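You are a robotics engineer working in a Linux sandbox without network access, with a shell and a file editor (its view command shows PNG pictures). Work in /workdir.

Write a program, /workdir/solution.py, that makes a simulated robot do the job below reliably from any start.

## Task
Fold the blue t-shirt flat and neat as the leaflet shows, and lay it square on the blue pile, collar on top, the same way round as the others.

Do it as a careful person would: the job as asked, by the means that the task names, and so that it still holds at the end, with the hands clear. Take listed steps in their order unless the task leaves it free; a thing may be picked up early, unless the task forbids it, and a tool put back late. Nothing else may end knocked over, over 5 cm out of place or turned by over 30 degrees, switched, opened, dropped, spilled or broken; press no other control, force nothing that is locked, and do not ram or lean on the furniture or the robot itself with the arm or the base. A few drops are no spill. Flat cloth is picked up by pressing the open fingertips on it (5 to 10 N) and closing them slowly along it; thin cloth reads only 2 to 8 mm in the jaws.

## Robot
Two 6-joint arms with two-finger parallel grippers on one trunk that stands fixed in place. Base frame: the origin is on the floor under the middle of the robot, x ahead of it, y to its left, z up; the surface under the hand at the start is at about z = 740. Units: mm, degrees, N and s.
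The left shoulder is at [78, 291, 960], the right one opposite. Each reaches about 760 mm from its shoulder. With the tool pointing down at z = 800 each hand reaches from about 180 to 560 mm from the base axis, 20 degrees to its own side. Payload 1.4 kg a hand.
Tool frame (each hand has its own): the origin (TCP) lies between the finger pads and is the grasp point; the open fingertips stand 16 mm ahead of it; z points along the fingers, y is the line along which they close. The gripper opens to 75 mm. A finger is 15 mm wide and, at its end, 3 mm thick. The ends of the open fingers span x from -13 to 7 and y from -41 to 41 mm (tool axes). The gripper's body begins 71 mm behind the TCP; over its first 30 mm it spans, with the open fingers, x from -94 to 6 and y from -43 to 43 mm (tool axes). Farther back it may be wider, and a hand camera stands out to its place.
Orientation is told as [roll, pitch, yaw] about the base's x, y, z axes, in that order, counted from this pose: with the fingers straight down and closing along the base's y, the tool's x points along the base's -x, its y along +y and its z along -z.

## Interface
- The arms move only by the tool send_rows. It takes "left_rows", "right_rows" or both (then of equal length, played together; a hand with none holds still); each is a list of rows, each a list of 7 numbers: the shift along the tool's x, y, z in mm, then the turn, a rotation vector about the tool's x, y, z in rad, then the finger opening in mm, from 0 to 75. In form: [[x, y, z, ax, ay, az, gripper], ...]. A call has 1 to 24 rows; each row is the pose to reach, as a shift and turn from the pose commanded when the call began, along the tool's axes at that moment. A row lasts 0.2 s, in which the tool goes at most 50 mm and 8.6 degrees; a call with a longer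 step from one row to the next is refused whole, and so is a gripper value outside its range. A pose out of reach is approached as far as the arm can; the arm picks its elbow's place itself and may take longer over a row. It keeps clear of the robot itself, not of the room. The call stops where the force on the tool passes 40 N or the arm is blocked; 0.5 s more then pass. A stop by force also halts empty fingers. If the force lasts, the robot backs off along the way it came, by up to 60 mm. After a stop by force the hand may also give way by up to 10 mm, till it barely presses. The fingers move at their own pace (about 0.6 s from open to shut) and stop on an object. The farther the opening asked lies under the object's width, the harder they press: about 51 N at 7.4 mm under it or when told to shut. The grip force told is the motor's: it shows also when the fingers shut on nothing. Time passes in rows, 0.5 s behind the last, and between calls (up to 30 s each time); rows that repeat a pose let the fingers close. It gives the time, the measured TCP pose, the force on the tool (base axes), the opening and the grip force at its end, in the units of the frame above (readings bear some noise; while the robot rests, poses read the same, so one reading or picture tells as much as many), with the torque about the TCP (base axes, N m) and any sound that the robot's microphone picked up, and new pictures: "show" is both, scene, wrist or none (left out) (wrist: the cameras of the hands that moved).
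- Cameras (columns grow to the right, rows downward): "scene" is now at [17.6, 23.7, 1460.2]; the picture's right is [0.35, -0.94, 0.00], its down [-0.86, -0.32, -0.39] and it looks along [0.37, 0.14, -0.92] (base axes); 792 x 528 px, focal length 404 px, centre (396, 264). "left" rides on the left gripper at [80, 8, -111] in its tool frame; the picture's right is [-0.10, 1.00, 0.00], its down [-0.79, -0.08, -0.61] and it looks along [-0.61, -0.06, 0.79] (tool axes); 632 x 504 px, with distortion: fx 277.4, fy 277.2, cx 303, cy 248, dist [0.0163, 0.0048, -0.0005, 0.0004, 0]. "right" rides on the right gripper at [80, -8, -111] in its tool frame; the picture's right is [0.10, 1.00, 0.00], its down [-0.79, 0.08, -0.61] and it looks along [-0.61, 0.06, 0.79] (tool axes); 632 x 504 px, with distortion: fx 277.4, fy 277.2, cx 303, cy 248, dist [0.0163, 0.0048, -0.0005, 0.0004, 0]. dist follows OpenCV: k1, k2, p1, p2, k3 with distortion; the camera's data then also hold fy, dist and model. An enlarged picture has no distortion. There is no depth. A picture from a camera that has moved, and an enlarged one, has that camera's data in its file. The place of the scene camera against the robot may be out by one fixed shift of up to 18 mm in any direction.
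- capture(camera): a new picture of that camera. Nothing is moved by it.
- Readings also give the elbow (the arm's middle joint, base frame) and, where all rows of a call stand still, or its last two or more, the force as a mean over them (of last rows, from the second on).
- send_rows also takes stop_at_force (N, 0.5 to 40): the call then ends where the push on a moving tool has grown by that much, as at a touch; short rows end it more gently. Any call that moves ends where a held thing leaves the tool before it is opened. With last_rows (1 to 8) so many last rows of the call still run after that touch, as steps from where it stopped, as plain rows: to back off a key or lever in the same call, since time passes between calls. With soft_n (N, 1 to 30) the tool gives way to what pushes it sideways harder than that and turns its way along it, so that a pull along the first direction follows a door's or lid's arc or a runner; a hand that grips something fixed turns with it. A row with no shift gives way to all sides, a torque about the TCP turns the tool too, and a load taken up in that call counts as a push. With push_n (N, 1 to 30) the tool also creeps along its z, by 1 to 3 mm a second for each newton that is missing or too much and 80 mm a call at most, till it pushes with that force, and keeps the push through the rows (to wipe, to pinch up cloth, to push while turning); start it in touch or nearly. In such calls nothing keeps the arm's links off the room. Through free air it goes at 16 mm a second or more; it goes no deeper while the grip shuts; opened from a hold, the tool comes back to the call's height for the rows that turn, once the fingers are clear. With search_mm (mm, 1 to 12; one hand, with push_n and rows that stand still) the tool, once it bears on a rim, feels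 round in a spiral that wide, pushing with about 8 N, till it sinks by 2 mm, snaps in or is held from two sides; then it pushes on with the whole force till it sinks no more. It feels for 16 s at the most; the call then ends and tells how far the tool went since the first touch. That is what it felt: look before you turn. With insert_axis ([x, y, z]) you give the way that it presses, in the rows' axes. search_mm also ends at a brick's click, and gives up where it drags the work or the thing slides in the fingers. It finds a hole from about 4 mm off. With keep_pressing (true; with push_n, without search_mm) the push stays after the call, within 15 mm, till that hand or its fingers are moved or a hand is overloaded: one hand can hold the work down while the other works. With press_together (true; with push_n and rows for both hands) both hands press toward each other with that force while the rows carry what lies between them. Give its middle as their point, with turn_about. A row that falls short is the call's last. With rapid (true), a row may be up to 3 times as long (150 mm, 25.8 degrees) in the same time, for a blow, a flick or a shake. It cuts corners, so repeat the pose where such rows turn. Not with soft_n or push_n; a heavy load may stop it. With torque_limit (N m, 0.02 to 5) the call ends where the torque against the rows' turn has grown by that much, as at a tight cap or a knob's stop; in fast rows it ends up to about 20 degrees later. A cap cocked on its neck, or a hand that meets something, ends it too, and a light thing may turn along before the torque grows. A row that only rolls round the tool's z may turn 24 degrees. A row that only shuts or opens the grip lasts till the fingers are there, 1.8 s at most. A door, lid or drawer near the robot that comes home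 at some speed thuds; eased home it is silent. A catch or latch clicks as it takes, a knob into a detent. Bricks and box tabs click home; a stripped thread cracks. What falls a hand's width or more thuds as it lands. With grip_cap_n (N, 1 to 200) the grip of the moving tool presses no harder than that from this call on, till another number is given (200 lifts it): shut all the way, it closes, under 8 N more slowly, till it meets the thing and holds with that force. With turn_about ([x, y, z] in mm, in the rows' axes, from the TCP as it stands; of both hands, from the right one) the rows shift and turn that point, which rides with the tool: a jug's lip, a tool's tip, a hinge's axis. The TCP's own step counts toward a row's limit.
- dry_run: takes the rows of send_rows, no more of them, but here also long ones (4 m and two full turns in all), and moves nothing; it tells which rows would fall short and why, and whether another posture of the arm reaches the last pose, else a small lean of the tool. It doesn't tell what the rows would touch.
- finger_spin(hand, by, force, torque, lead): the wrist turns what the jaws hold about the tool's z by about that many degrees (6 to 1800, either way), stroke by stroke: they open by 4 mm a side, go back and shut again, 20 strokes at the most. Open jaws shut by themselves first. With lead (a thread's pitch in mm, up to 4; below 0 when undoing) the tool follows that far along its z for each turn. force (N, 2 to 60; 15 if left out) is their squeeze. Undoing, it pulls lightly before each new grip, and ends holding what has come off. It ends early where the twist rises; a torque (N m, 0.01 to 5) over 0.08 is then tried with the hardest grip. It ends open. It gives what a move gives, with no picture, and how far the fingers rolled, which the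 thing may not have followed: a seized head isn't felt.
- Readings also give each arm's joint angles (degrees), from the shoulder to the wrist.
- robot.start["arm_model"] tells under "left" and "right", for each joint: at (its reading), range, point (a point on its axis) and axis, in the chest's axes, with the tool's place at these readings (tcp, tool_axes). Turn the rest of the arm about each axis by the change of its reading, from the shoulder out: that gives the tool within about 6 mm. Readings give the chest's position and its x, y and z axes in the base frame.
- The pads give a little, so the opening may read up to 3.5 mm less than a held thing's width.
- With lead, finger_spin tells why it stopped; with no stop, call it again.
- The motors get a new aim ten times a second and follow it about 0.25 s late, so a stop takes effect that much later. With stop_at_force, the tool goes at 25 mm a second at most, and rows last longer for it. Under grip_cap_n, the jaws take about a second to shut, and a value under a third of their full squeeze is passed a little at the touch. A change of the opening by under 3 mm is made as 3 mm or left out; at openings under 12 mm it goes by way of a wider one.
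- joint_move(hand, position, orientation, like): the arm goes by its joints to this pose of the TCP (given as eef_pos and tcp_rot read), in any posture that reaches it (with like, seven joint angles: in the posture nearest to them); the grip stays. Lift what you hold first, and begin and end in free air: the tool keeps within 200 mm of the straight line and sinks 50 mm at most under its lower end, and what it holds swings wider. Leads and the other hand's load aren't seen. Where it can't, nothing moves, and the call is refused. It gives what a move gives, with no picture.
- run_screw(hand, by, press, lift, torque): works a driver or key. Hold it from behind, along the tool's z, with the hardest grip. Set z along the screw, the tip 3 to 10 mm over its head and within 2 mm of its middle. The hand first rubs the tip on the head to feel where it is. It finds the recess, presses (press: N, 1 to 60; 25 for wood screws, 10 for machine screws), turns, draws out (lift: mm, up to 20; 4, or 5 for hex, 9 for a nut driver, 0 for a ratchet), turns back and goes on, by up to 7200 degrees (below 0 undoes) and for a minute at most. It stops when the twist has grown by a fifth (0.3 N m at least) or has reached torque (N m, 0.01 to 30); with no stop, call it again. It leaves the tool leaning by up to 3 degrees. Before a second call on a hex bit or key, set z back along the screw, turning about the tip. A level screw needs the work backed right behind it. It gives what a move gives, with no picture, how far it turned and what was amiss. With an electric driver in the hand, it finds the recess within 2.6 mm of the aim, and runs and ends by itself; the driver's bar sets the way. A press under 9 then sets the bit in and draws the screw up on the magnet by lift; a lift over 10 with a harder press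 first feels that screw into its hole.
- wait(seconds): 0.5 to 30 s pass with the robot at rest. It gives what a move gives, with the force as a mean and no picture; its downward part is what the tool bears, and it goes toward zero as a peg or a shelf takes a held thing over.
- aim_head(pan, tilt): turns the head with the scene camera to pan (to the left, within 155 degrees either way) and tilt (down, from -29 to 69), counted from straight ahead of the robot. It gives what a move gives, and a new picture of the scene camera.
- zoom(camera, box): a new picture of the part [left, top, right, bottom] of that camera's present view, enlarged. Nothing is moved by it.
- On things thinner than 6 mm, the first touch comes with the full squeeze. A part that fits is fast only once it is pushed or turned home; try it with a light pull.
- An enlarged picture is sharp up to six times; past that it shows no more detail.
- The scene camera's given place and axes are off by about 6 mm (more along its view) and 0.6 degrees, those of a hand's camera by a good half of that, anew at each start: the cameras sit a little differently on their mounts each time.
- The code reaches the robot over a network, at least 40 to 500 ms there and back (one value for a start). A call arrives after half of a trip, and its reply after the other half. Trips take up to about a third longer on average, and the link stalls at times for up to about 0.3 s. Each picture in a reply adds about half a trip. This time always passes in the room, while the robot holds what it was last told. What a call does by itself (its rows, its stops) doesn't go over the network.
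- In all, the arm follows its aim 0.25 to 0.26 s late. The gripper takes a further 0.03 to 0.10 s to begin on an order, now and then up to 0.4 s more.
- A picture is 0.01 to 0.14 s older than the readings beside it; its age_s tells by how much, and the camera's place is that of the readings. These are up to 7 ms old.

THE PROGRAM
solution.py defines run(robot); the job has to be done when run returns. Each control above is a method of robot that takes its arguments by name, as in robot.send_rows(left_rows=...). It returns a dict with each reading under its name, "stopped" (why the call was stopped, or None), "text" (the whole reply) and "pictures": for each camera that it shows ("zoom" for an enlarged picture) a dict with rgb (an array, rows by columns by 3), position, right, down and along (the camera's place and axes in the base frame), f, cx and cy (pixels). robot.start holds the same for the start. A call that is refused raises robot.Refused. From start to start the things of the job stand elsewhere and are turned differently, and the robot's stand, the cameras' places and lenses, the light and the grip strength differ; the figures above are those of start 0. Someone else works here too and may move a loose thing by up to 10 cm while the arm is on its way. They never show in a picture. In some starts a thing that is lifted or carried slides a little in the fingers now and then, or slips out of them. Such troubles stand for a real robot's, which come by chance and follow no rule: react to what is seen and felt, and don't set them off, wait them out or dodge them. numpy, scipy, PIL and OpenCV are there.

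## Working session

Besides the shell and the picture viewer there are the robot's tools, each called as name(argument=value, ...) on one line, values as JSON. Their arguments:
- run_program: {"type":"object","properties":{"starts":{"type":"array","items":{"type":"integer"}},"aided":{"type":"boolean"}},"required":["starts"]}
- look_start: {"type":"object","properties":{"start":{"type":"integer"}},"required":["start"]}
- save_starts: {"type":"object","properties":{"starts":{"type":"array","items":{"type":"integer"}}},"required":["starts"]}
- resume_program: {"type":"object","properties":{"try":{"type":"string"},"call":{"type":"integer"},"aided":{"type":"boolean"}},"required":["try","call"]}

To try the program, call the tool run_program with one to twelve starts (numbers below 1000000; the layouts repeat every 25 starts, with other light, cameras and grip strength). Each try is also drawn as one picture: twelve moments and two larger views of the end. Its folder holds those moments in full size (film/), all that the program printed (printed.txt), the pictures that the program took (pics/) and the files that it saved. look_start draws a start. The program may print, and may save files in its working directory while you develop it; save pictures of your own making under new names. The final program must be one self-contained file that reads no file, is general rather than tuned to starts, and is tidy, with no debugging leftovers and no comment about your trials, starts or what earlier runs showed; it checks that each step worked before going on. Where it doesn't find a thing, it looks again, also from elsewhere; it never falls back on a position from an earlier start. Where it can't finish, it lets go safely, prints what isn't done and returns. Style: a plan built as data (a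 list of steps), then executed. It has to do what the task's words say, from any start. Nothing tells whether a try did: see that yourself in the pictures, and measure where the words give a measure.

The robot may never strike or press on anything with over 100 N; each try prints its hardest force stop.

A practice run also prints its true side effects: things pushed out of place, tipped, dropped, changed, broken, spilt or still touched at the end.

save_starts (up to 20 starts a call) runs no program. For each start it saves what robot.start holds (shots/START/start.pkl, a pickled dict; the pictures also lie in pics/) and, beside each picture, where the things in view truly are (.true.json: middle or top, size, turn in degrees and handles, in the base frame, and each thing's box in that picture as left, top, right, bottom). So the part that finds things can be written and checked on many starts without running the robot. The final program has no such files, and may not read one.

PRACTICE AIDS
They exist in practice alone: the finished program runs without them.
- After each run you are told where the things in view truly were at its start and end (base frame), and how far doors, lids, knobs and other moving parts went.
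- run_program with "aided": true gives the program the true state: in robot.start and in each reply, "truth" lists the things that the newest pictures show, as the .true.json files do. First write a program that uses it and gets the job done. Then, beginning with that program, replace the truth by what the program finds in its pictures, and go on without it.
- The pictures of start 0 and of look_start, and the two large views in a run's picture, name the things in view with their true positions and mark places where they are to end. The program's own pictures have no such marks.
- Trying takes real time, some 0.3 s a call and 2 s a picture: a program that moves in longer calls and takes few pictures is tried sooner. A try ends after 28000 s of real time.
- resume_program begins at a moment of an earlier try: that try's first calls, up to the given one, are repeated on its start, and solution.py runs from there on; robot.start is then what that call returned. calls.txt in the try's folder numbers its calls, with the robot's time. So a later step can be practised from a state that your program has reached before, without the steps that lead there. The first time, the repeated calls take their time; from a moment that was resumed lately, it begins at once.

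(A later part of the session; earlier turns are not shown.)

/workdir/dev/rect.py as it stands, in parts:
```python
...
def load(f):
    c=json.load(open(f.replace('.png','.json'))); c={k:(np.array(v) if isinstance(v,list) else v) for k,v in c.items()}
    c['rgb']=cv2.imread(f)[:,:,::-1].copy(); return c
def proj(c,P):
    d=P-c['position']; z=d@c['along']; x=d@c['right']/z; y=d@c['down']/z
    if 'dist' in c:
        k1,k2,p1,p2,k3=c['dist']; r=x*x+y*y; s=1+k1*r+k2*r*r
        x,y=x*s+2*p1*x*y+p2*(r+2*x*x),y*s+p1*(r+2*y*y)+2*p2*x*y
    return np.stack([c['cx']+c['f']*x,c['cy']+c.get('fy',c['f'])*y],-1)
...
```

```bash
cd /workdir; d=$(ls -d runs/* | tail -1); ls $d $d/pics; cat $(find $d -name log.txt) | cut -c1-200 | sed 's/left hand would fall short: //; s/the arm would meet the//'
```

```text
runs/008_start12:
calls.txt
film
film.png
log.txt
pics
printed.txt
solution.py

runs/008_start12/pics:
000_left.json
000_left.png
000_right.json
000_right.png
000_scene.json
000_scene.png
002_scene.json
002_scene.png
004_scene.json
004_scene.png
006_scene.json
006_scene.png
go t=2.6 right cmd [ 200. -480.  980.] [  0.   0. -30.] meas [200.1, -479.6, 980.7] [-0.2, 0.0, -30.0] F [0.1, 0.5, -0.3] gap 75.2 gf 0.0
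go t=2.6 left cmd [ 400.  100. 1000.] [  0. -30. -30.] meas [399.2, 100.0, 1000.8] [-0.2, -29.8, -29.7] F [-1.5, 1.2, -0.7] gap 40.0 gf 0.1
go t=8.5 left cmd [ 520.  -60. 1100.] [  90.    0. -130.] meas [518.9, -59.7, 1100.1] [89.8, 0.1, -130.0] F [-0.4, 1.0, -0.3] gap 40.0 gf 0.0
POSE [518.9, -59.7, 1100.1] [89.8, 0.1, -130.0] [43.4, 20.9, 0.0, 107.6, -38.4, 93.4, -90.0]
go t=12.5 left cmd [ 520.  -60. 1100.] [-40. -90.   0.] meas [520.5, -60.0, 1099.5] [64.6, -89.6, -104.4] F [0.0, 0.3, -0.4] gap 40.0 gf 0.0
POSE [520.5, -60.0, 1099.5] [64.6, -89.6, -104.4] [37.4, 17.9, 0.0, 101.2, -29.0, 87.5, -0.4]
go t=16.4 left cmd [350.  50. 900.] [  0.   0. -30.] meas [349.9, 50.4, 900.4] [0.3, -0.2, -30.0] F [-1.5, 1.8, -1.0] gap 30.0 gf 0.1
DRY 0 0 756 row 3 (row 3:  robot's body; short by 122.0 mm and 0.0 degrees; no clear posture reaches the last pose from here)
DRY 0 0 800 row 3 (row 3:  robot's body; short by 122.0 mm and 0.0 degrees; no clear posture reaches the last pose from here)
DRY 0 0 850 row 3 (row 3:  robot's body; short by 122.0 mm and 0.0 degrees; no clear posture reaches the last pose from here)
DRY 0 0 900 every row is in reach
DRY 0 0 950 every row is in reach
DRY -90 0 756 row 3 (row 3:  robot's body; short by 158.0 mm and 0.0 degrees; no clear posture reaches the last pose from here)
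DRY -90 0 800 row 3 (row 3:  robot's body; short by 155.0 mm and 0.0 degrees; no clear posture reaches the last pose from here)
DRY -90 0 850 row 3 (row 3:  robot's body; short by 136.0 mm and 0.0 degrees; no clear posture reaches the last pose from here)
DRY -90 0 900 every row is in reach
DRY -90 0 950 every row is in reach
DRY -135 0 756 row 3 (row 3:  robot's body; short by 208.0 mm and 0.0 degrees; no clear posture reaches the last pose from here)
DRY -135 0 800 row 3 (row 3:  robot's body; short by 208.0 mm and 0.0 degrees; no clear posture reaches the last pose from here)
DRY -135 0 850 row 3 (row 3:  robot's body; short by 149.0 mm and 0.0 degrees; no clear posture reaches the last pose from here)
DRY -135 0 900 row 3 (row 3:  robot's body; short by 27.0 mm and 0.0 degrees; no clear posture reaches the last pose from here; it does with the tool 
DRY -135 0 950 row 3 (row 3:  robot's body; short by 27.0 mm and 0.0 degrees; no clear posture reaches the last pose from here; it does with the tool 
DRY -170 0 756 row 2, 3 (row 2: joint 6 at its end (1 is at the shoulder); short by 9.0 mm and 6.0 degrees; no clear posture reaches the last pose from here)
DRY -170 0 800 row 2, 3 (row 2: joint 6 at its end (1 is at the shoulder); short by 6.0 mm and 6.0 degrees; no clear posture reaches the last pose from here)
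DRY -170 0 850 row 2, 3 (row 2: joint 6 at its end (1 is at the shoulder); short by 3.0 mm and 6.0 degrees; no clear posture reaches the last pose from here)
DRY -170 0 900 row 2, 3 (row 2: joint 6 at its end (1 is at the shoulder); short by 1.0 mm and 6.0 degrees; no clear posture reaches the last pose from here; it does with t
DRY -170 0 950 row 2, 3 (row 2: joint 6 at its end (1 is at the shoulder); short by 3.0 mm and 6.0 degrees; no clear posture reaches the last pose from here; it does with t
DRY 0 -20 756 row 1, 3 (row 1: joint 4 at its end (1 is at the shoulder); short by 1.0 mm and 6.0 degrees; no clear posture reaches the last pose from here)
DRY 0 -20 800 row 1, 3 (row 1: joint 4 at its end (1 is at the shoulder); short by 1.0 mm and 6.0 degrees; no clear posture reaches the last pose from here)
DRY 0 -20 850 row 1, 3 (row 1: joint 4 at its end (1 is at the shoulder); short by 1.0 mm and 6.0 degrees; no clear posture reaches the last pose from here)
DRY 0 -20 900 row 1, 2 (row 1: joint 4 at its end (1 is at the shoulder); short by 1.0 mm and 6.0 degrees; another posture of the arm reaches the last pose)
DRY 0 -20 950 row 1, 2, 3 (row 1: joint 4 at its end (1 is at the shoulder); short by 1.0 mm and 6.0 degrees; another posture of the arm reaches the last pose)
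DRY -45 0 756 row 3 (row 3:  robot's body; short by 148.0 mm and 0.0 degrees; no clear posture reaches the last pose from here)
DRY -45 0 800 row 3 (row 3:  robot's body; short by 148.0 mm and 0.0 degrees; no clear posture reaches the last pose from here)
DRY -45 0 850 row 3 (row 3:  robot's body; short by 134.0 mm and 0.0 degrees; no clear posture reaches the last pose from here)
DRY -45 0 900 every row is in reach
DRY -45 0 950 every row is in reach
DRY -90 25 756 row 3 (row 3:  robot's body; short by 158.0 mm and 0.0 degrees; no clear posture reaches the last pose from here)
DRY -90 25 800 row 3 (row 3:  robot's body; short by 155.0 mm and 0.0 degrees; no clear posture reaches the last pose from here)
DRY -90 25 850 row 3 (row 3:  robot's body; short by 137.0 mm and 0.0 degrees; no clear posture reaches the last pose from here)
DRY -90 25 900 every row is in reach
DRY -90 25 950 every row is in reach
DRY 45 0 756 row 3 (row 3:  robot's body; short by 145.0 mm and 0.0 degrees; no clear posture reaches the last pose from here)
DRY 45 0 800 row 3 (row 3:  robot's body; short by 145.0 mm and 0.0 degrees; no clear posture reaches the last pose from here)
DRY 45 0 850 row 3 (row 3:  robot's body; short by 134.0 mm and 0.0 degrees; no clear posture reaches the last pose from here)
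DRY 45 0 900 row 3 (row 3: joint 6 at its end (1 is at the shoulder); short by 47.0 mm and 0.0 degrees; no clear posture reaches the last pose from here; it does with the t
DRY 45 0 950 row 3 (row 3: joint 6 at its end (1 is at the shoulder); short by 47.0 mm and 0.0 degrees; no clear posture reaches the last pose from here; it does with the t
```

```bash
cd /workdir/dev; cat > handview.py <<'E'
from rect import *
from scipy.spatial.transform import Rotation as Ro
DOWN=np.diag([-1.,1,-1])
out=[]
for f,p,rpy,ax in [('004',[518.9,-59.7,1100.1],[89.8,0.1,-130.0],0),('006',[520.5,-60.0,1099.5],[64.6,-89.6,-104.4],1)]:
    c=load(f'../runs/008_start12/pics/{f}_scene.png'); R=Ro.from_euler('xyz',rpy,degrees=True).as_matrix()@DOWN
    s=1.6;A,Z=np.meshgrid(np.arange(-150,150,1/s),np.arange(-480,40,1/s),indexing='ij')
    P=np.array(p)+A[...,None]*R[:,ax]+Z[...,None]*R[:,2]
    if ax==1: P=P-44*R[:,0]
    uv=proj(c,P).astype(np.float32); im=cv2.remap(c['rgb'],uv[...,0],uv[...,1],cv2.INTER_CUBIC)
    im=(255*(im/255.)**.6).astype(np.uint8)
    for a in range(-150,150,50):
        for z in range(-450,40,50): cv2.circle(im,(int((z+480)*s),int((a+150)*s)),2,(0,255,0) if a==z==0 else (255,0,0),-1)
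    out.append(im)
cv2.imwrite('../pics/m.png',np.vstack(out)[:,:,::-1])
E
python3 handview.py
```

```text
(no output)
```

View /workdir/pics/m.png

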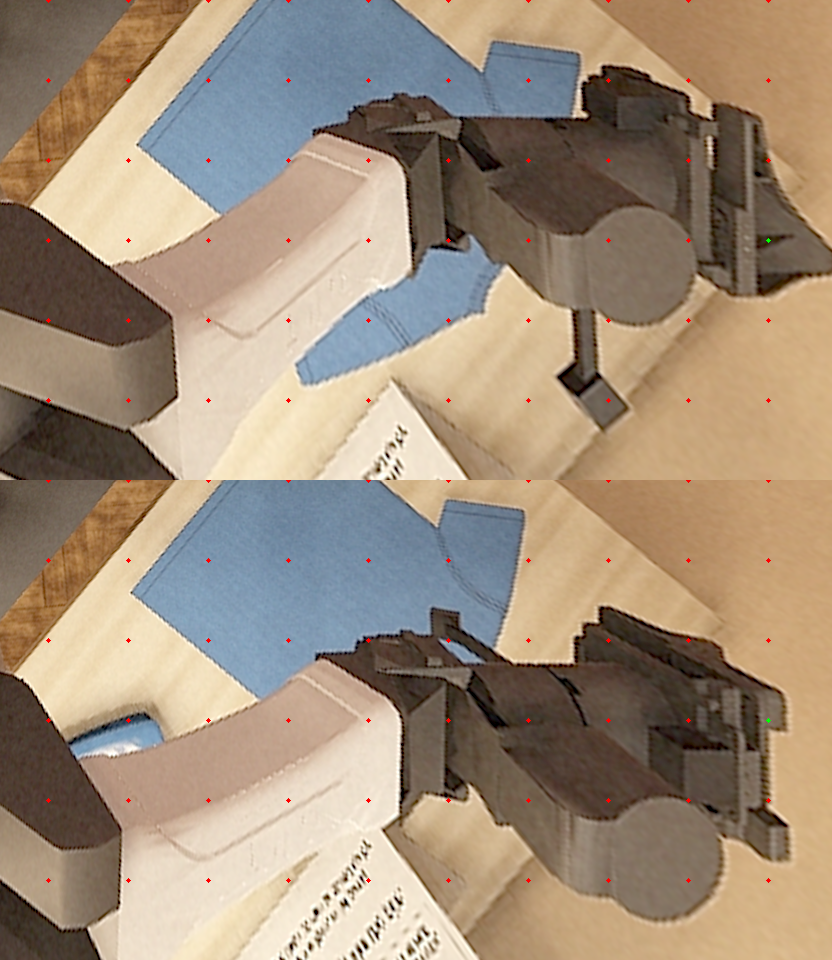

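```bash
cd /workdir/dev; cat > geo.py <<'E'
import numpy as np, json
from scipy.spatial.transform import Rotation as Ro
DOWN=np.diag([-1.,1,-1]); SIDE={'left':1,'right':-1}
def V(*a): return np.array(a,float)
def ori(yaw=0,tilt=0,roll=0):
    a=np.stack(np.broadcast_arrays(yaw,-np.asarray(tilt),roll),-1)
    return Ro.from_euler('ZYX',a.reshape(-1,3),degrees=True).as_matrix().reshape(a.shape[:-1]+(3,3))@DOWN
UP=V(0,0,1)
def dot(a,b): return (a*b).sum(-1)
HAND=np.array([[97,0,-112,24],[50,0,-116,12],[-15,-22,-86,24],[-15,22,-86,24],[-72,-22,-86,24],[-72,22,-86,24],[-20,-32,-60,18],[-20,32,-60,18],[-44,0,-125,36],[-44,0,-166,38]],float)
def posture(h,tip,R):
    """returns joint margin(deg), spheres centres, radii"""
    tip,_=np.broadcast_arrays(tip,R[...,0]); x,y,z=R[...,0],R[...,1],R[...,2]
    p=tip-16*z; base=V(60,300*SIDE[h],960)
    w=p-44.3*x-166.3*z; d=w-base; q1=np.arctan2(d[...,1],d[...,0])
    e=np.stack([np.cos(q1),np.sin(q1),0*q1],-1); n=np.cross(UP,e)
    l=z-dot(z,n)[...,None]*n; l=l/np.linalg.norm(l,axis=-1,keepdims=True)
    up5=np.cross(l,n); j4=w-74*l; sh=base+20*e
    r=dot(j4-sh,e); hgt=(j4-sh)[...,2]; D=np.hypot(r,hgt)
    a=np.arctan2(hgt,r)+np.arccos(np.clip((264**2+D**2-252.2**2)/(2*264*D),-1,1))
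    el=sh+264*(np.cos(a)[...,None]*e+np.sin(a)[...,None]*UP)
    f=np.arctan2((j4-el)[...,2],dot(j4-el,e))-np.arctan2(60,245)
    q2=90-np.degrees(a); q3=90-np.degrees(f)-q2
    q4=np.degrees(f-np.arctan2(l[...,2],dot(l,e)))
    q5=np.degrees(np.arcsin(np.clip(dot(z,n),-1,1))); q6=np.degrees(np.arctan2(dot(y,up5),-dot(x,up5)))
    m=np.min([88-abs(q4),88-abs(q5),118-abs(q6),175-q3,q2+88,(516.2-D)/1.5,140-abs(np.degrees(q1))],0)
    fu=-np.sin(f)[...,None]*e+np.cos(f)[...,None]*UP; el2=el+60*fu
    C=[base-70*UP+0*e,sh,*[sh+(el-sh)*t for t in(.2,.4,.6,.8)],el,el2,*[el2+(j4-el2)*t for t in(.2,.4,.6,.8)],j4,w+40*up5,w+70*up5]
    rad=[50,50,42,42,42,45,55,50,50,45,40,40,40,36,36]
    C=np.concatenate([np.stack(C,-2),p[...,None,:]+np.einsum('...ij,kj->...ki',R,HAND[:,:3])],-2)
    return m,C,np.r_[rad,HAND[:,3]],(np.degrees(q1),q2,q3,q4,q5,q6)
def room(C,rad):
    C=C[...,8:,:];rad=rad[8:]
    d=np.maximum(np.maximum(V(-200,-440,700)-C,C-V(166,440,840)),0)
    return (np.linalg.norm(d,axis=-1)-rad).min(-1),(C[...,2]-rad-740).min(-1)
def between(A,B,rad):
    return (np.linalg.norm(A[...,:,None,:]-B[...,None,:,:],axis=-1)-rad[:,None]-rad).min((-1,-2))
def layouts():
    out=[]
    for s in range(25):
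        T=[t for c in['scene','left','right'] for t in json.load(open(f'/workdir/shots/{s}/pics/000_{c}.true.json'))['things']]
        t=[t for t in T if 'neck' in t][0]; oc=np.array(t['own_corners']); h=(oc[0]+oc[1])/2; n=np.array(t['neck']); h[2]=740
        P=[t for t in T if t['name'].startswith('folded') and t['centre'][2]>765]
        out.append((h,np.degrees(np.arctan2(*(n-h)[1::-1])),P[0] if P else None))
    return out
if __name__=='__main__':
    np.set_printoptions(precision=1,suppress=True,linewidth=200)
    R=Ro.from_euler('xyz',[89.8,0.1,-130],degrees=True).as_matrix()@DOWN
    print(np.array(posture('left',V(518.9,-59.7,1100.1)+16*R[:,2],R)[3]))
    for pl,pr in [(V(238.9,-213.9,848.9),V(552.7,-285.7,818.3)),(V(238.1,-181.1,845.2),V(550.4,-213.1,807.1)),(V(238.5,-158.3,892.9),V(550.9,-188.4,861.5)),(V(229.1,-228.3,810.4),V(555,-306,791))]:
        Rl=ori(-42.6,27.2);Rr=ori(2.3,27.6)
        a=posture('left',pl+16*Rl[:,2],Rl);b=posture('right',pr+16*Rr[:,2],Rr); print(between(a[1],b[1],a[2]),room(a[1],a[2]))
    Y,T=np.meshgrid(np.arange(-150,151,15),np.arange(-20,41,5));Y=Y.ravel();T=T.ravel();Rs=ori(Y,T)
    for k,(h,a,P) in enumerate(layouts()):
        Rz=Ro.from_euler('z',a,degrees=True).as_matrix(); S=lambda u,v,z=0:h+Rz@V(u,v,z)
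        line=f'{k} {h[:2]} '
        for s in(1,-1):
            far,near=('right','left') if s<0 else ('left','right')
            un=max(15,235-h[0])
            res=[]
            for th in (0,60,180):
                t=np.radians(th); o=[]
                for hh,u,r in((far,335,145),(near,un,62)):
                    m,C,rad,_=posture(hh,S(u,s*(90+r*np.cos(t)),.7*r*np.sin(t)+th/10),Rs); pl,tb=room(C,rad)
                    ok=(m>3)&(pl>12)&(tb>10); o.append((C[ok],Y[ok],T[ok]))
                if min(len(x[0]) for x in o)==0: res.append('none'+str([len(x[0]) for x in o])); continue
                B=between(o[0][0][:,None],o[1][0][None],rad); i,j=np.unravel_index(B.argmax(),B.shape)
                res.append('%.0f(%d,%d|%d,%d)'%(B.max(),o[0][1][i],o[0][2][i],o[1][1][j],o[1][2][j]))
            line+=f' s={s} '+' '.join(res)
        print(line)
E
python3 geo.py
```

```text
[-43.4  20.9 107.6 -38.4   3.4  90.1]
-3.477628639164024 (np.float64(40.176134883932036), np.float64(140.17613488393204))
3.669773915504578 (np.float64(36.476134883932104), np.float64(136.4761348839321))
-1.4970373887530144 (np.float64(84.17613488393204), np.float64(184.17613488393204))
2.7664972043131684 (np.float64(1.6761348839320362), np.float64(101.67613488393204))
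0 [253.5  33. ]  s=1 155(120,-20|135,40) 155(-60,40|120,40) 110(-45,40|75,40) s=-1 149(45,40|-90,40) 142(45,40|-75,40) none[0, 127]
1 [196.5   0.5]  s=1 160(105,-20|135,40) 158(105,-20|120,40) 110(-75,40|90,40) s=-1 160(-105,-20|-135,40) 159(-105,-20|-105,40) 110(75,40|-90,40)
2 [174.5  13.5]  s=1 150(105,-20|120,40) 158(105,-20|105,40) 112(-90,40|90,40) s=-1 165(-105,-10|-120,40) 167(-105,-20|-90,40) 111(90,40|-90,40)
3 [196.5   0.5]  s=1 160(105,-20|135,40) 158(105,-20|120,40) 110(-75,40|90,40) s=-1 160(-105,-20|-135,40) 159(-105,-20|-105,40) 110(75,40|-90,40)
4 [ 216.  -137.5]  s=1 213(-75,40|90,40) 201(-75,40|90,40) none[0, 104] s=-1 90(-30,30|-120,40) 89(-120,-20|-120,40) 93(45,40|-90,40)
5 [219.  -78.5]  s=1 198(105,-20|105,40) 192(-60,40|90,40) 113(-60,40|90,40) s=-1 121(60,40|-135,40) 126(60,40|-135,40) 99(60,40|-90,40)
6 [177.5 -23.5]  s=1 171(105,-20|105,40) 172(-75,40|90,40) 108(-90,40|90,40) s=-1 148(-105,-10|-135,40) 149(-105,-20|-105,40) 112(90,40|-90,40)
7 [169.5  61.5]  s=1 130(105,-20|135,40) 133(105,-20|120,40) 106(-90,40|90,40) s=-1 192(-105,-20|-90,40) 181(-90,-20|-90,40) 114(90,40|-90,40)
8 [297.   49.5]  s=1 123(-30,40|90,40) 124(-45,40|105,40) 62(-45,40|75,40) s=-1 160(45,40|-90,40) 150(45,40|-90,40) none[0, 163]
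9 [177.5 -25.5]  s=1 173(105,-20|105,40) 174(105,-20|90,40) 111(-90,40|90,40) s=-1 148(-105,-10|-135,40) 149(-105,-20|-105,40) 110(90,40|-90,40)
10 [ 200. -157.]  s=1 210(-105,40|105,40) 202(90,-20|90,40) none[0, 105] s=-1 88(30,40|-105,40) 91(60,40|-120,40) 84(75,40|-105,40)
11 [196.5   0.5]  s=1 160(105,-20|135,40) 158(105,-20|120,40) 110(-75,40|90,40) s=-1 160(-105,-20|-135,40) 159(-105,-20|-105,40) 110(75,40|-90,40)
12 [296.5 100.5]  s=1 108(-30,40|105,40) 108(-45,40|120,40) 57(-45,40|90,40) s=-1 178(60,40|-90,40) 164(60,40|-90,40) none[0, 165]
13 [176.5  24.5]  s=1 146(105,-10|135,40) 150(105,-20|105,40) 110(-90,40|90,40) s=-1 171(-105,-20|-105,40) 174(-105,-20|-90,40) 112(90,40|-90,40)
14 [296.5 100.5]  s=1 108(-30,40|105,40) 108(-45,40|120,40) 57(-45,40|90,40) s=-1 178(60,40|-90,40) 164(60,40|-90,40) none[0, 165]
15 [225.  -54.5]  s=1 176(-60,40|90,40) 176(-60,40|90,40) 95(-60,40|90,40) s=-1 132(-120,-20|-135,40) 138(60,35|-135,40) 108(60,40|-90,40)
16 [197.   -0.5]  s=1 160(105,-20|135,40) 159(105,-20|120,40) 111(-75,40|90,40) s=-1 160(-105,-20|-135,40) 159(-105,-20|-120,40) 110(75,40|-90,40)
17 [266.   63.5]  s=1 121(-45,40|105,40) 123(-45,40|105,40) 73(-45,40|75,40) s=-1 182(60,40|-90,40) 177(60,40|-90,40) none[0, 139]
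18 [199.5  46.5]  s=1 134(120,-20|150,40) 139(105,-20|135,40) 114(-75,40|90,40) s=-1 179(-105,-20|-120,40) 174(75,40|-90,40) 104(75,40|-90,40)
19 [178.5 -51.5]  s=1 188(105,-20|105,40) 180(-75,40|90,40) 106(-90,40|90,40) s=-1 130(-120,-20|-135,40) 136(-105,-20|-120,40) 107(75,40|-90,40)
20 [180.5 -54.5]  s=1 190(105,-20|105,40) 182(-75,40|90,40) 107(-90,40|90,40) s=-1 130(-120,-20|-135,40) 134(-105,-20|-120,40) 107(75,40|-90,40)
21 [197.   -0.5]  s=1 160(105,-20|135,40) 159(105,-20|120,40) 111(-75,40|90,40) s=-1 160(-105,-20|-135,40) 159(-105,-20|-120,40) 110(75,40|-90,40)
22 [247.   49.5]  s=1 135(120,-20|135,40) 136(-45,40|105,40) 93(-45,40|75,40) s=-1 175(60,40|-105,40) 170(45,40|-75,40) 89(45,40|-75,40)
23 [172.5  48.5]  s=1 131(105,-20|135,40) 136(105,-20|120,40) 112(-90,40|90,40) s=-1 186(-105,-20|-105,40) 175(-90,-20|-90,40) 105(90,40|-90,40)
24 [222.  119.5]  s=1 103(-30,35|120,40) 106(120,-20|135,40) 89(-45,40|90,40) s=-1 214(75,40|-90,40) 206(75,40|-90,40) none[0, 105]
```

```bash
cd /workdir/dev; cat > core.py <<'E'
import numpy as np
import cv2
from scipy.spatial.transform import Rotation

HANDS = ("left", "right")
SIDE = {"left": 1, "right": -1}
UP = np.array([0.0, 0.0, 1.0])
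DOWN = np.diag([-1.0, 1.0, -1.0])   # tool axes with the fingers straight down
TABLE = 740.0
TIP = 16.0                          # fingertips ahead of the TCP


class Failed(Exception):
    """A step could not be done."""


def vec(*a):
    return np.array(a, float)


def dot(a, b):
    return (a * b).sum(-1)


def heading(deg):
    return vec(np.cos(np.radians(deg)), np.sin(np.radians(deg)), 0)


def wrap(deg, period=360.0):
    return (deg + period / 2) % period - period / 2


def ori(yaw=0.0, tilt=0.0, roll=0.0):
    """Tool axes: fingers down, rolled about x, tilted to point ahead, then turned by yaw."""
    a = np.stack(np.broadcast_arrays(yaw, -np.asarray(tilt), roll), -1)
    m = Rotation.from_euler("ZYX", a.reshape(-1, 3), degrees=True).as_matrix()
    return m.reshape(a.shape[:-1] + (3, 3)) @ DOWN


def turn(axis, deg):
    return Rotation.from_rotvec(np.radians(deg) * np.asarray(axis, float)).as_matrix()


def angle_between(a, b):
    return np.degrees(np.arccos(np.clip(((a * b).sum((-1, -2)) - 1) / 2, -1, 1)))


def blend(a, b, shares):
    """Orientations on the way from a to b (b may be a stack); the shares come last."""
    w = Rotation.from_matrix((a.T @ b).reshape(-1, 3, 3)).as_rotvec()
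    w = w[:, None] * np.asarray(shares, float)[:, None]
    return (a @ Rotation.from_rotvec(w.reshape(-1, 3)).as_matrix()).reshape(b.shape[:-2] + (-1, 3, 3))


# ---------------------------------------------------------------- the arms' shape

SHOULDER_OUT, UPPER, FORE, FORE_UP, WRIST = 20.0, 264.0, 245.0, 60.0, 74.0
WRIST_IN_TOOL = vec(-44.3, 0, -166.3 - TIP)
PLATE = (vec(-200, -440, 700), vec(166, 440, 840))      # the stand that carries both arms
HAND_BALLS = np.array([[97, 0, -128, 24], [50, 0, -132, 12], [-15, -22, -102, 24], [-15, 22, -102, 24],
                       [-72, -22, -102, 24], [-72, 22, -102, 24], [-20, -32, -76, 18], [-20, 32, -76, 18],
                       [-44, 0, -141, 36], [-44, 0, -182, 38], [-10, 0, -40, 14]], float)
RADII = np.r_[50, 50, 42, 42, 42, 45, 55, 50, 50, 45, 40, 40, 40, 36, 36, HAND_BALLS[:, 3]]
OUTER = slice(8, None)                                  # forearm, wrist and hand


def arm_base(hand):
    return vec(60, 300 * SIDE[hand], 960)


def posture(hand, tip, axes):
    """Elbow-up solution: joint angles, margin to the joints' ends and balls that cover the arm."""
    tip, x = np.broadcast_arrays(tip, axes[..., 0])
    axes = np.broadcast_to(axes, tip.shape + (3,))
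    y, z = axes[..., 1], axes[..., 2]
    base = arm_base(hand)
    wrist = tip + axes @ WRIST_IN_TOOL
    q1 = np.arctan2(wrist[..., 1] - base[1], wrist[..., 0] - base[0])
    out = np.stack([np.cos(q1), np.sin(q1), 0 * q1], -1)
    side = np.cross(UP, out)
    link = z - dot(z, side)[..., None] * side
    link /= np.linalg.norm(link, axis=-1, keepdims=True) + 1e-9
    back = np.cross(link, side)
    shoulder, pitch = base + SHOULDER_OUT * out, wrist - WRIST * link
    far, high = dot(pitch - shoulder, out), (pitch - shoulder)[..., 2]
    span, fore = np.hypot(far, high), np.hypot(FORE, FORE_UP)
    a = np.arctan2(high, far) + np.arccos(np.clip((UPPER**2 + span**2 - fore**2) / (2 * UPPER * span), -1, 1))
    elbow = shoulder + UPPER * (np.cos(a)[..., None] * out + np.sin(a)[..., None] * UP)
    b = np.arctan2((pitch - elbow)[..., 2], dot(pitch - elbow, out)) - np.arctan2(FORE_UP, FORE)
    q = np.degrees(np.stack([q1, np.pi / 2 - a, a - b, b - np.arctan2(link[..., 2], dot(link, out)),
                             np.arcsin(np.clip(dot(z, side), -1, 1)),
                             np.arctan2(dot(y, back), -dot(x, back))], -1))
    margin = np.minimum((vec(140, 88, 175, 88, 88, 118) - abs(q)).min(-1), (UPPER + fore - span) / 1.5)
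    crook = elbow + FORE_UP * (np.cos(b)[..., None] * UP - np.sin(b)[..., None] * out)
    balls = [base - 70 * UP + 0 * out]
    balls += [shoulder + (elbow - shoulder) * t for t in np.linspace(0, 1, 6)]
    balls += [crook + (pitch - crook) * t for t in np.linspace(0, 1, 6)]
    balls += [wrist + 40 * back, wrist + 70 * back]
    on_hand = tip[..., None, :] + np.einsum("...ij,kj->...ki", axes, HAND_BALLS[:, :3])
    return q, margin, np.concatenate([np.stack(balls, -2), on_hand], -2)


def pose_at(hand, q):
    """Fingertip and tool axes at these joint angles."""
    out, side = heading(q[0]), heading(q[0] + 90)
    upper, fore, link = (turn(side, d) @ out for d in (q[1] - 90, q[1] + q[2] - 90, q[1] + q[2] + q[3] - 90))
    back = np.cross(link, side)
    z = turn(back, q[4]) @ link
    x = turn(z, q[5]) @ -back
    axes = np.stack([x, np.cross(z, x), z], -1)
    wrist = (arm_base(hand) + SHOULDER_OUT * out + UPPER * upper + FORE * fore
             + FORE_UP * np.cross(fore, side) + WRIST * link)
    return wrist - axes @ WRIST_IN_TOOL, axes


def box_gap(points, low, high):
    return np.linalg.norm(np.maximum(np.maximum(low - points, points - high), 0), axis=-1)


def arm_gap(a, b):
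    gaps = np.linalg.norm(a[..., :, None, :] - b[..., None, :, :], axis=-1) - RADII[:, None] - RADII
    return gaps.min((-1, -2))


def grid(*ranges):
    return [g.ravel() for g in np.meshgrid(*ranges, indexing="ij")]


class Arms:
    """Moves both hands along fingertip paths that are checked against the robot and the room."""

    def __init__(self, robot):
        self.robot, self.last = robot, robot.start
        self.aim = {h: self.measured(h) for h in HANDS}
        self.gap = {h: min(75.0, self.last[h + "_finger_gap"]) for h in HANDS}
        self.obstacles = {}

    def measured(self, hand):
        axes = Rotation.from_euler("xyz", self.last[hand + "_tcp_rot"], degrees=True).as_matrix() @ DOWN
        return np.array(self.last[hand + "_eef_pos"]) + TIP * axes[:, 2], axes

    def balls(self, hand):
        return posture(hand, *self.aim[hand])[2]

    def slack(self, hand, tip, axes):
        """Least room to spare (0 is just enough) to joint ends, stand, table and other things."""
        _, margin, balls = posture(hand, tip, axes)
        outer, radii = balls[..., OUTER, :], RADII[OUTER]
        room = [3 * (margin - 3), (box_gap(outer, *PLATE) - radii).min(-1) - 12,
                (outer[..., :-1, 2] - radii[:-1]).min(-1) - TABLE - 12]
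        for centre, frame, half in self.obstacles.values():
            room.append((box_gap((outer - centre) @ frame, -half, half) - radii)[..., :-1].min(-1) - 10)
        return np.min(room, 0), balls

    def choose(self, hand, tips, options, cost, other=None):
        """The cheapest of the optional orientations (one per tip) that keeps clear."""
        order = np.argsort(cost)
        best, best_room = None, -np.inf
        for i in range(0, len(order), 150):
            part = order[i:i + 150]
            room, balls = self.slack(hand, tips[part] if tips.ndim == 3 else tips, options[part])
            room = room.min(-1)
            if other is not None:
                near = room > min(best_room, 0)
                room[near] = np.minimum(room[near], arm_gap(balls[near], other).min(-1) - 20)
            if (room >= 0).any():
                return part[np.argmax(room >= 0)], 0.0
            if room.max() > best_room:
                best, best_room = part[room.argmax()], room.max()
        return best, best_room

    def move(self, paths, step=30.0, hold=0, **options):
        """Play {hand: [(tip, axes, gap), ...]} together; None keeps a value. True if played in full."""
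        now = {h: (*self.aim[h], self.gap[h]) for h in paths}
        poses = {h: [] for h in paths}
        for goals in zip(*paths.values()):
            goal = {h: tuple(o if n is None else n for n, o in zip(g, now[h])) for h, g in zip(paths, goals)}
            n = int(np.ceil(max(max(np.linalg.norm(goal[h][0] - now[h][0]) / step,
                                    angle_between(goal[h][1], now[h][1]) / 7.5, 1) for h in paths)))
            shares = np.arange(1, n + 1) / n
            for h in paths:
                (p0, r0, g0), (p1, r1, g1) = now[h], goal[h]
                poses[h] += [(p0 + (p1 - p0) * s, r, g0 + (g1 - g0) * s)
                             for s, r in zip(shares, blend(r0, r1, shares))]
            now = goal
        for h in paths:
            poses[h] += poses[h][-1:] * hold
        count = len(poses[h])
        for i in range(0, count, 24):
            rows = {h + "_rows": [self.row(h, *p) for p in poses[h][i:i + 24]] for h in paths}
            self.last = self.robot.send_rows(**rows, **options)
            for h in paths:
                tip, axes, self.gap[h] = poses[h][min(i + 24, count) - 1]
                self.aim[h] = (tip, axes)
            trace(self, paths)  # DEV
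            if self.last["stopped"] or any("out of reach" in key for key in self.last):
                for h in paths:
                    self.aim[h] = self.measured(h)
                return False
        return True

    def row(self, hand, tip, axes, gap):
        tip0, axes0 = self.aim[hand]
        shift = axes0.T @ ((tip - TIP * axes[:, 2]) - (tip0 - TIP * axes0[:, 2]))
        spin = Rotation.from_matrix(axes0.T @ axes).as_rotvec()
        return [*map(float, shift), *map(float, spin), float(np.clip(gap, 0, 75))]

    def shift(self, by, gap=None, **options):
        return self.move({h: [(self.aim[h][0] + d, None, gap)] for h, d in by.items()}, **options)

    def routes(self, hand, goal, count=16):
        """Ways to the goal by the joints, straight or by a raised pose, the shortest first."""
        q0, q1 = posture(hand, *self.aim[hand])[0], posture(hand, *goal)[0]
        stations = [[]]
        for reach, height, tilt in ((330, 900, 10), (420, 900, 20), (280, 960, 5), (480, 950, 35)):
            def raised(q, spin):
                tip = (arm_base(hand) + reach * heading(q[0])) * vec(1, 1, 0) + height * UP
                return np.r_[posture(hand, tip, ori(q[0], tilt))[0][:5], spin]
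            stations += [[raised((q0 + q1) / 2, (q0[5] + q1[5]) / 2)], [raised(q1, q1[5])], [raised(q0, q0[5])],
                         [raised(q0, q0[5]), raised(q1, q1[5])]]
        found = []
        for via in stations:
            knots = np.array([q0, *via, q1])
            length = np.r_[0, np.cumsum(np.linalg.norm(np.diff(knots, axis=0) * vec(2, 1, 1, .6, .6, .4), axis=1) + 1e-6)]
            at = np.linspace(0, length[-1], count + 1)[1:]
            poses = [pose_at(hand, q) for q in np.stack([np.interp(at, length, k) for k in knots.T], -1)]
            tips, axes = np.array([p[0] for p in poses]), np.array([p[1] for p in poses])
            room, balls = self.slack(hand, tips, axes)
            floor = min(self.aim[hand][0][2], goal[0][2], TABLE + 110) - 4
            ends = min(self.slack(hand, *self.aim[hand])[0], room[-1], 0)
            found.append((min(room.min() - ends + 3, tips[:, 2].min() - floor, 0), length[-1], poses, balls))
        return sorted(found, key=lambda r: (-r[0], r[1]))

    def travel(self, goals, gap=None):
        """Take the hands through free air to {hand: (tip, axes)}, together where that is clear."""
        goals = {h: g for h, g in goals.items()
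                 if np.linalg.norm(g[0] - self.aim[h][0]) > 1 or angle_between(g[1], self.aim[h][1]) > 1}
        ways = {h: self.routes(h, g)[:4] if (g := goals.get(h)) else [(0, 0, None, self.balls(h)[None])]
                for h in HANDS}
        plans = []
        for a in ways["left"]:
            for b in ways["right"]:
                for extra, order, pairs in (
                        (0, [HANDS], [(a[3], b[3])]),
                        (100, [HANDS[:1], HANDS[1:]], [(a[3], self.balls("right")), (a[3][-1], b[3])]),
                        (100, [HANDS[1:], HANDS[:1]], [(self.balls("left"), b[3]), (a[3], b[3][-1])])):
                    room = min(a[0], b[0], *(arm_gap(*p).min() - 15 for p in pairs))
                    plans.append((-room, a[1] + b[1] + extra, order, {"left": a[2], "right": b[2]}))
        lack, _, order, poses = min(plans, key=lambda p: p[:2])
        log("travel lack", lack, order)  # DEV
        if lack > 12:
            raise Failed("no clear way for the arms")
        for group in order:
            paths = {h: thin(self.aim[h], poses[h], gap) for h in group if h in goals}
            if paths and not self.move(even_out(paths), step=45):
                raise Failed("an arm was stopped on its way")


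def thin(start, poses, gap):
    return [(tip, axes, gap) for tip, axes in poses]


def even_out(paths):
    return paths
E
cat > devhead.py <<'E'
import warnings; warnings.filterwarnings('ignore')
import numpy as _np
_np.set_printoptions(precision=1,suppress=True,linewidth=250)
_LOG=open('log.txt','w')
def log(*a): print(*a,file=_LOG,flush=True)
def trace(s,hs):
    L=s.last
    for h in hs:
        m,R=s.measured(h); e=Rotation.from_matrix(R@DOWN).as_euler('ZYX',degrees=True)*[1,-1,1]
        log(f"  t={L['clock']} {h[0]} aim {s.aim[h][0]} err {m-s.aim[h][0]} ori {e.round()} F {L[h+'_force']} gap {L[h+'_finger_gap']} gf {L[h+'_gripper_force']}")
    for l in L['text'].split('\n'):
        k=l.split(':')[0]
        if not any(k.endswith(x) for x in('clock','mean force','stops so far','eef_pos','tcp_rot','_force','torque','finger_gap','joint angles','elbow','chest position','chest axes','tilt',"z of")): log('  >',l)
def truth(L,name='blue t-shirt'):
    return [t for t in L.get('truth',[]) if t['name']==name]
def shirt_frame(L):
    t=truth(L)[0]; oc=np.array(t['own_corners']); h=(oc[0]+oc[1])/2; n=np.array(t['neck'])
    a=np.degrees(np.arctan2(*(n-h)[1::-1])); R=turn(UP,a); h[2]=740
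    return (lambda u,v,z=0: h+R@vec(u,v,z)),a
def variant(robot,fs):
    k=[round(robot.start['pictures']['scene']['f'],1),round(robot.start['left_eef_pos'][0],1)]
    return int(np.argmin([abs(f[0]-k[0])+abs(f[1]-k[1]) for f in fs]))
E
cat > t_core.py <<'E'
exec(open('devhead.py').read()); exec(open('core.py').read())
import time
rng=np.random.default_rng(0)
for i in range(5):
    q=np.array([rng.uniform(-80,80),rng.uniform(-10,50),rng.uniform(60,120),rng.uniform(-60,80),rng.uniform(-60,60),rng.uniform(-110,110)])
    print(q,posture('right',*pose_at('right',q))[0])
E
python3 t_core.py; cat > keys.py <<'E'
import sys,pickle
print([(round(d['pictures']['scene']['f'],1),d['left_eef_pos'][0]) for d in [pickle.load(open(f'/workdir/shots/{s}/start.pkl','rb')) for s in sys.argv[1:]]])
E
```

```text
[ 21.9   6.2  62.5 -57.7  37.6  90.8] [ 21.9   6.2  62.5 -57.7  37.6  90.8]
[  17.1   33.8   92.6   70.9   37.9 -109.4] [  17.1   33.8   92.6   70.9   37.9 -109.4]
[ 57.2  -8.  103.8 -35.4  43.6   9.1] [ 57.2  -8.  103.8 -35.4  43.6   9.1]
[-32.   15.4  61.7 -42.6  20.5  32.4] [-32.   15.4  61.7 -42.6  20.5  32.4]
[ 18.5  13.  119.8  77.3  22.3  33.1] [ 18.5  13.  119.8  77.3  22.3  33.1]
```

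save_starts(starts=[26,28,36,41,46,51,53])

```text
shots/26: start.pkl, pics/000_scene.true.json, pics/000_right.true.json, pics/000_left.true.json
shots/28: start.pkl, pics/000_scene.true.json, pics/000_right.true.json, pics/000_left.true.json
shots/36: start.pkl, pics/000_scene.true.json, pics/000_right.true.json, pics/000_left.true.json
shots/41: start.pkl, pics/000_scene.true.json, pics/000_right.true.json, pics/000_left.true.json
shots/46: start.pkl, pics/000_scene.true.json, pics/000_right.true.json, pics/000_left.true.json
shots/51: start.pkl, pics/000_scene.true.json, pics/000_right.true.json, pics/000_left.true.json
shots/53: start.pkl, pics/000_scene.true.json, pics/000_right.true.json, pics/000_left.true.json
```

```bash
cd /workdir/dev; python3 - <<'E'
s=open('core.py').read()
s=s.replace('''paths = {h: thin(self.aim[h], poses[h], gap) for h in group if h in goals}
            if paths and not self.move(even_out(paths), step=45):''','''paths = {h: [(*p, (gap or {}).get(h)) for p in poses[h]] for h in group if h in goals}
            if paths and not self.move(paths, step=45):''')
s=s[:s.index('\n\ndef thin')]
s=s.replace('def routes(self, hand, goal, count=16)','def routes(self, hand, goal, count=12)')
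open('core.py','w').write(s)
E
cat > fake.py <<'E'
import pickle,json,numpy as np,sys
from scipy.spatial.transform import Rotation as Ro
D=np.diag([-1.,1,-1])
class Fake:
    class Refused(Exception): pass
    def __init__(s,k,G):
        s.G=G; s.start=pickle.load(open(f'/workdir/shots/{k}/start.pkl','rb'))
        s.T=[t for c in['scene','left','right'] for t in json.load(open(f'/workdir/shots/{k}/pics/000_{c}.true.json'))['things']]
        s.start['truth']=s.T; s.t=0; s.gap={h:75 for h in('left','right')}; s.worst=99
        s.c={h:(np.array(s.start[h+'_eef_pos']),Ro.from_euler('xyz',s.start[h+'_tcp_rot'],degrees=True).as_matrix()@D) for h in('left','right')}
    def rep(s):
        r=dict(s.start); r['text']=''; r['clock']=round(s.t,1)
        for h,(p,R) in s.c.items():
            pen=max(0,742-(p+16*R[:,2])[2]); r[h+'_eef_pos']=list(p+[0,0,pen*.8]); r[h+'_tcp_rot']=list(Ro.from_matrix(R@D).as_euler('xyz',degrees=True))
            r[h+'_force']=[0,0,round(pen*1.3,1)]; r[h+'_finger_gap']=max(3,s.gap[h]); r[h+'_mean force']=r[h+'_force']
        return r
    def send_rows(s,left_rows=None,right_rows=None,**k):
        c0=dict(s.c); rows={h:r for h,r in(('left',left_rows),('right',right_rows)) if r}; n=len(list(rows.values())[0]); assert n<=24
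        for i in range(n):
            for h,r in rows.items():
                p0,R0=c0[h]; p=p0+R0@r[i][:3]; R=R0@Ro.from_rotvec(r[i][3:6]).as_matrix()
                assert np.linalg.norm(p-s.c[h][0])<=50 and s.G['angle_between'](R,s.c[h][1])<=8.6,(np.linalg.norm(p-s.c[h][0]),s.G['angle_between'](R,s.c[h][1]))
                s.c[h]=(p,R); s.gap[h]=r[i][6]
            P={h:s.G['posture'](h,p+16*R[:,2],R) for h,(p,R) in s.c.items()}; rad=s.G['RADII']
            chk={'arms':s.G['arm_gap'](P['left'][2],P['right'][2])-5}
            for h in P:
                chk[h+' joint']=P[h][1]; chk[h+' plate']=(s.G['box_gap'](P[h][2][8:],*s.G['PLATE'])-rad[8:]).min()-5; chk[h+' table']=(P[h][2][8:-1,2]-rad[8:-1]).min()-740
            for a,v in chk.items():
                if v<0: print('FAKE t=%.1f'%s.t,a,round(float(v),1))
            s.t+=.2
        s.t+=.9; return s.rep()
    def __getattr__(s,n): return lambda *a,**k: s.rep()
if __name__=='__main__':
    G={}; exec(compile(open('/workdir/solution.py').read(),'solution.py','exec'),G)
    for k in sys.argv[1:]:
        f=Fake(k,G); import time; t=time.time()
        try: G['run'](f)
        except G['Failed'] as e: print('Failed',e)
        print('start',k,'sim t',round(f.t),'cpu',round(time.time()-t,1))
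E
cat > exp.py <<'E'
PARK={h:(vec(200,480*SIDE[h],965),ori(30*SIDE[h])) for h in HANDS}
def press(A,hs,want=8.,step=6.):
    f0={h:A.last[h+'_force'][2] for h in hs}; F={h:0 for h in hs}
    for it in range(8):
        if all(abs(want-F[h])<2.5 for h in hs): break
        dz={h:(step if F[h]<2.5 else (want-F[h])/1.3) for h in hs}
        A.shift({h:-dz[h]*UP for h in hs},hold=1)
        F={h:A.last[h+'_force'][2]-f0[h] for h in hs}
    return F
def close(A,inward,n=6,**k):
    return A.move({h:[(A.aim[h][0]+d*min(1,i/n),None,A.gap[h]*max(0,1-i/n)) for i in range(1,n+3)] for h,d in inward.items()},**k)
def pinch_pose(A,h,P,inward,OP,other=None,spread=45,yaws=None):
    """P: place of the inner finger; inward: heading (deg) from outer to inner finger"""
    d,flip,tilt=grid(np.arange(-spread,spread+1,5.),[-90,90],np.arange(-15,38,5.))
    R=ori(inward+d+flip,tilt); w=np.stack([heading(inward+x) for x in d])
    tips=np.stack([P-w*OP/2-4*UP,P-4*UP+0*w,P-w*OP/2+50*UP],1)
    i,room=A.choose(h,tips,np.repeat(R[:,None],3,1),abs(d)+.3*abs(tilt),other)
    log('pinch',h,P,'d',d[i],'yaw',inward+d[i]+flip[i],'tilt',tilt[i],'room',room)
    return R[i],w[i]
def carry_ori(A,h,R0,tips,Rpref,other=None,shares=None):
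    a=np.stack(grid(*[np.arange(-75,76,15.)]*3),-1); a=a[np.linalg.norm(a,axis=1)<=100]
    R=Rotation.from_rotvec(np.radians(a)).as_matrix()@Rpref
    opts=blend(R0,R,np.linspace(0,1,len(tips)+1)[1:] if shares is None else shares)
    i,room=A.choose(h,tips,opts,np.linalg.norm(a,axis=1),other)
    log('carry',h,a[i],'room',room)
    return opts[i]
def side_fold(A,S,a,s,OPf=32,OPn=32,un=None,nin=0,vn=158,phi=0,phin=0,HK=.7,ENDZ=18,sweep=20,W=90,pics=False,spread=10):
    far,near=('right','left') if s<0 else ('left','right'); ax=heading(a+90*s); fa=heading(a)
    P={far:S(333,s*(258-OPf)),near:S(un,s*vn)}; OP={far:OPf,near:OPn}; R={};w={}
    R[near],w[near]=pinch_pose(A,near,P[near],a-s*nin,OPn,spread=spread)
    R[far],w[far]=pinch_pose(A,far,P[far],a-90*s,OPf,posture(near,P[near],R[near])[2])
    c={h:P[h]-w[h]*OP[h]/2 for h in P}
    A.travel({h:(c[h]+60*UP,R[h]) for h in P},gap=OP)
    A.move({h:[(c[h]+8*UP,None,None)] for h in P})
    press(A,list(P))
    if pics: A.robot.capture(camera=near)
    close(A,{h:w[h]*OP[h]/2 for h in P})
    T=np.linspace(0,np.pi,17)[1:]; paths={}; other=None
    for h in (near,far):
        r=(P[h]-S(0,s*W))@ax
        tips=np.array([P[h]+ax*r*(np.cos(t)-1)+UP*(HK*r*np.sin(t)+4+(ENDZ-4)*t/np.pi) for t in T])
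        Rs=carry_ori(A,h,R[h],tips,turn(fa,s*(phi if h==far else phin))@R[h],other)
        other=posture(h,tips,Rs)[2]; paths[h]=[(p,r,0) for p,r in zip(tips,Rs)]
    A.move(paths,**({'show':'wrist'} if pics else {}))
    A.move({h:[(None,None,24)]*2+[(A.aim[h][0]-ax*sweep,None,24),(A.aim[h][0]-ax*sweep+60*UP,None,24)] for h in P},step=15)
def look(A):
    A.travel(PARK)
    L=A.robot.zoom(camera='scene',box=[196,90,596,357]); t=truth(L)
    if t: log('TRUTH',t[0]['own_corners'],t[0]['top_z'],t[0]['neck'])
    return L
E
cat > e4.py <<'E'
def run(robot):
    A=Arms(robot); S,a=shirt_frame(robot.start)
    k=variant(robot,KEYS)
    P=[dict(un=48,nin=0),dict(un=48,nin=0,phi=30,HK=.85),dict(un=48,nin=0,HK=.5,ENDZ=10,OPf=24,OPn=24),
       dict(un=40,vn=136,nin=90,spread=20),dict(un=80,vn=136,nin=90,spread=20,phi=30),dict(un=55,vn=143,nin=45),
       dict(un=80,nin=0,sweep=0,phi=-20),dict(un=25,vn=145,nin=135,OPf=44,ENDZ=30)][k]
    robot.aim_head(pan=0,tilt=60)
    for s in (-1,1):
        side_fold(A,S,a,s,pics=s<0,**P); look(A)
E
mk(){ (cat devhead.py core.py exp.py; echo "KEYS=$(python3 keys.py ${@:2})"; cat $1) > ../solution.py; }; declare -f mk > mk.sh
mk e4.py 1 3 11 16 21 26 28 36; for k in 1 3 11 16 21 26 28 36; do python3 fake.py $k | tail -4; grep -E "pinch|carry|lack [^-]" log.txt | head -4; done
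```

```text
Failed no clear way for the arms
start 1 sim t 0 cpu 0.1
pinch left [ 244.3 -157.6  740. ] d 0.0 yaw -90.06593297378866 tilt 5.0 room 0.0
pinch right [ 529.2 -225.9  740. ] d 0.0 yaw -0.06593297378866225 tilt 5.0 room 0.0
travel lack 22.711389771168285 [('left', 'right')]
Failed no clear way for the arms
start 3 sim t 0 cpu 0.1
pinch left [ 244.3 -157.6  740. ] d 0.0 yaw -90.06593297378866 tilt 5.0 room 0.0
pinch right [ 529.2 -225.9  740. ] d 0.0 yaw -0.06593297378866225 tilt 5.0 room 0.0
travel lack 22.711389771168285 [('left', 'right')]
Failed no clear way for the arms
start 11 sim t 0 cpu 0.1
pinch left [ 244.3 -157.6  740. ] d 0.0 yaw -90.06593297378866 tilt 5.0 room 0.0
pinch right [ 529.2 -233.9  740. ] d 0.0 yaw -0.06593297378866225 tilt 5.0 room 0.0
travel lack 19.34211083693893 [('left', 'right')]
start 16 sim t 46 cpu 0.7
pinch left [ 237.2 -136.5  740. ] d 0.0 yaw 0.06600893336870683 tilt -10.0 room 0.0
pinch right [ 530.3 -226.1  740. ] d 0.0 yaw 0.06600893336870683 tilt 0.0 room 0.0
travel lack 0 [('left', 'right')]
carry left [0. 0. 0.] room 0.0
Failed no clear way for the arms
start 21 sim t 0 cpu 0.1
pinch left [ 277.2 -136.4  740. ] d 0.0 yaw 180.06600893336872 tilt 0.0 room 0.0
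pinch right [ 530.3 -226.1  740. ] d 0.0 yaw 0.06600893336870683 tilt 0.0 room 0.0
travel lack 14.150072458169731 [('left', 'right')]
start 26 sim t 46 cpu 0.6
pinch left [ 252.2 -143.4  740. ] d -10.0 yaw -54.93399106663129 tilt 0.0 room -10.908573030284742
pinch right [ 530.3 -226.1  740. ] d 0.0 yaw 0.06600893336870683 tilt 5.0 room 0.0
travel lack 8.524478688908928 [('left', 'right')]
carry left [0. 0. 0.] room 0.0
start 28 sim t 46 cpu 0.6
pinch left [ 277.2 -158.4  740. ] d 0.0 yaw -89.9339910666313 tilt 5.0 room 0.0
pinch right [ 530.3 -226.1  740. ] d 0.0 yaw 0.06600893336870683 tilt 10.0 room 0.0
travel lack 0 [('left', 'right')]
carry left [0. 0. 0.] room 0.0
start 36 sim t 46 cpu 0.6
pinch left [ 222.2 -145.5  740. ] d 0.0 yaw 45.06600893336872 tilt -10.0 room 0.0
pinch right [ 530.2 -214.1  740. ] d 0.0 yaw 0.06600893336870683 tilt 0.0 room 0.0
travel lack 0 [('left', 'right')]
carry left [0. 0. 0.] room 0.0
```

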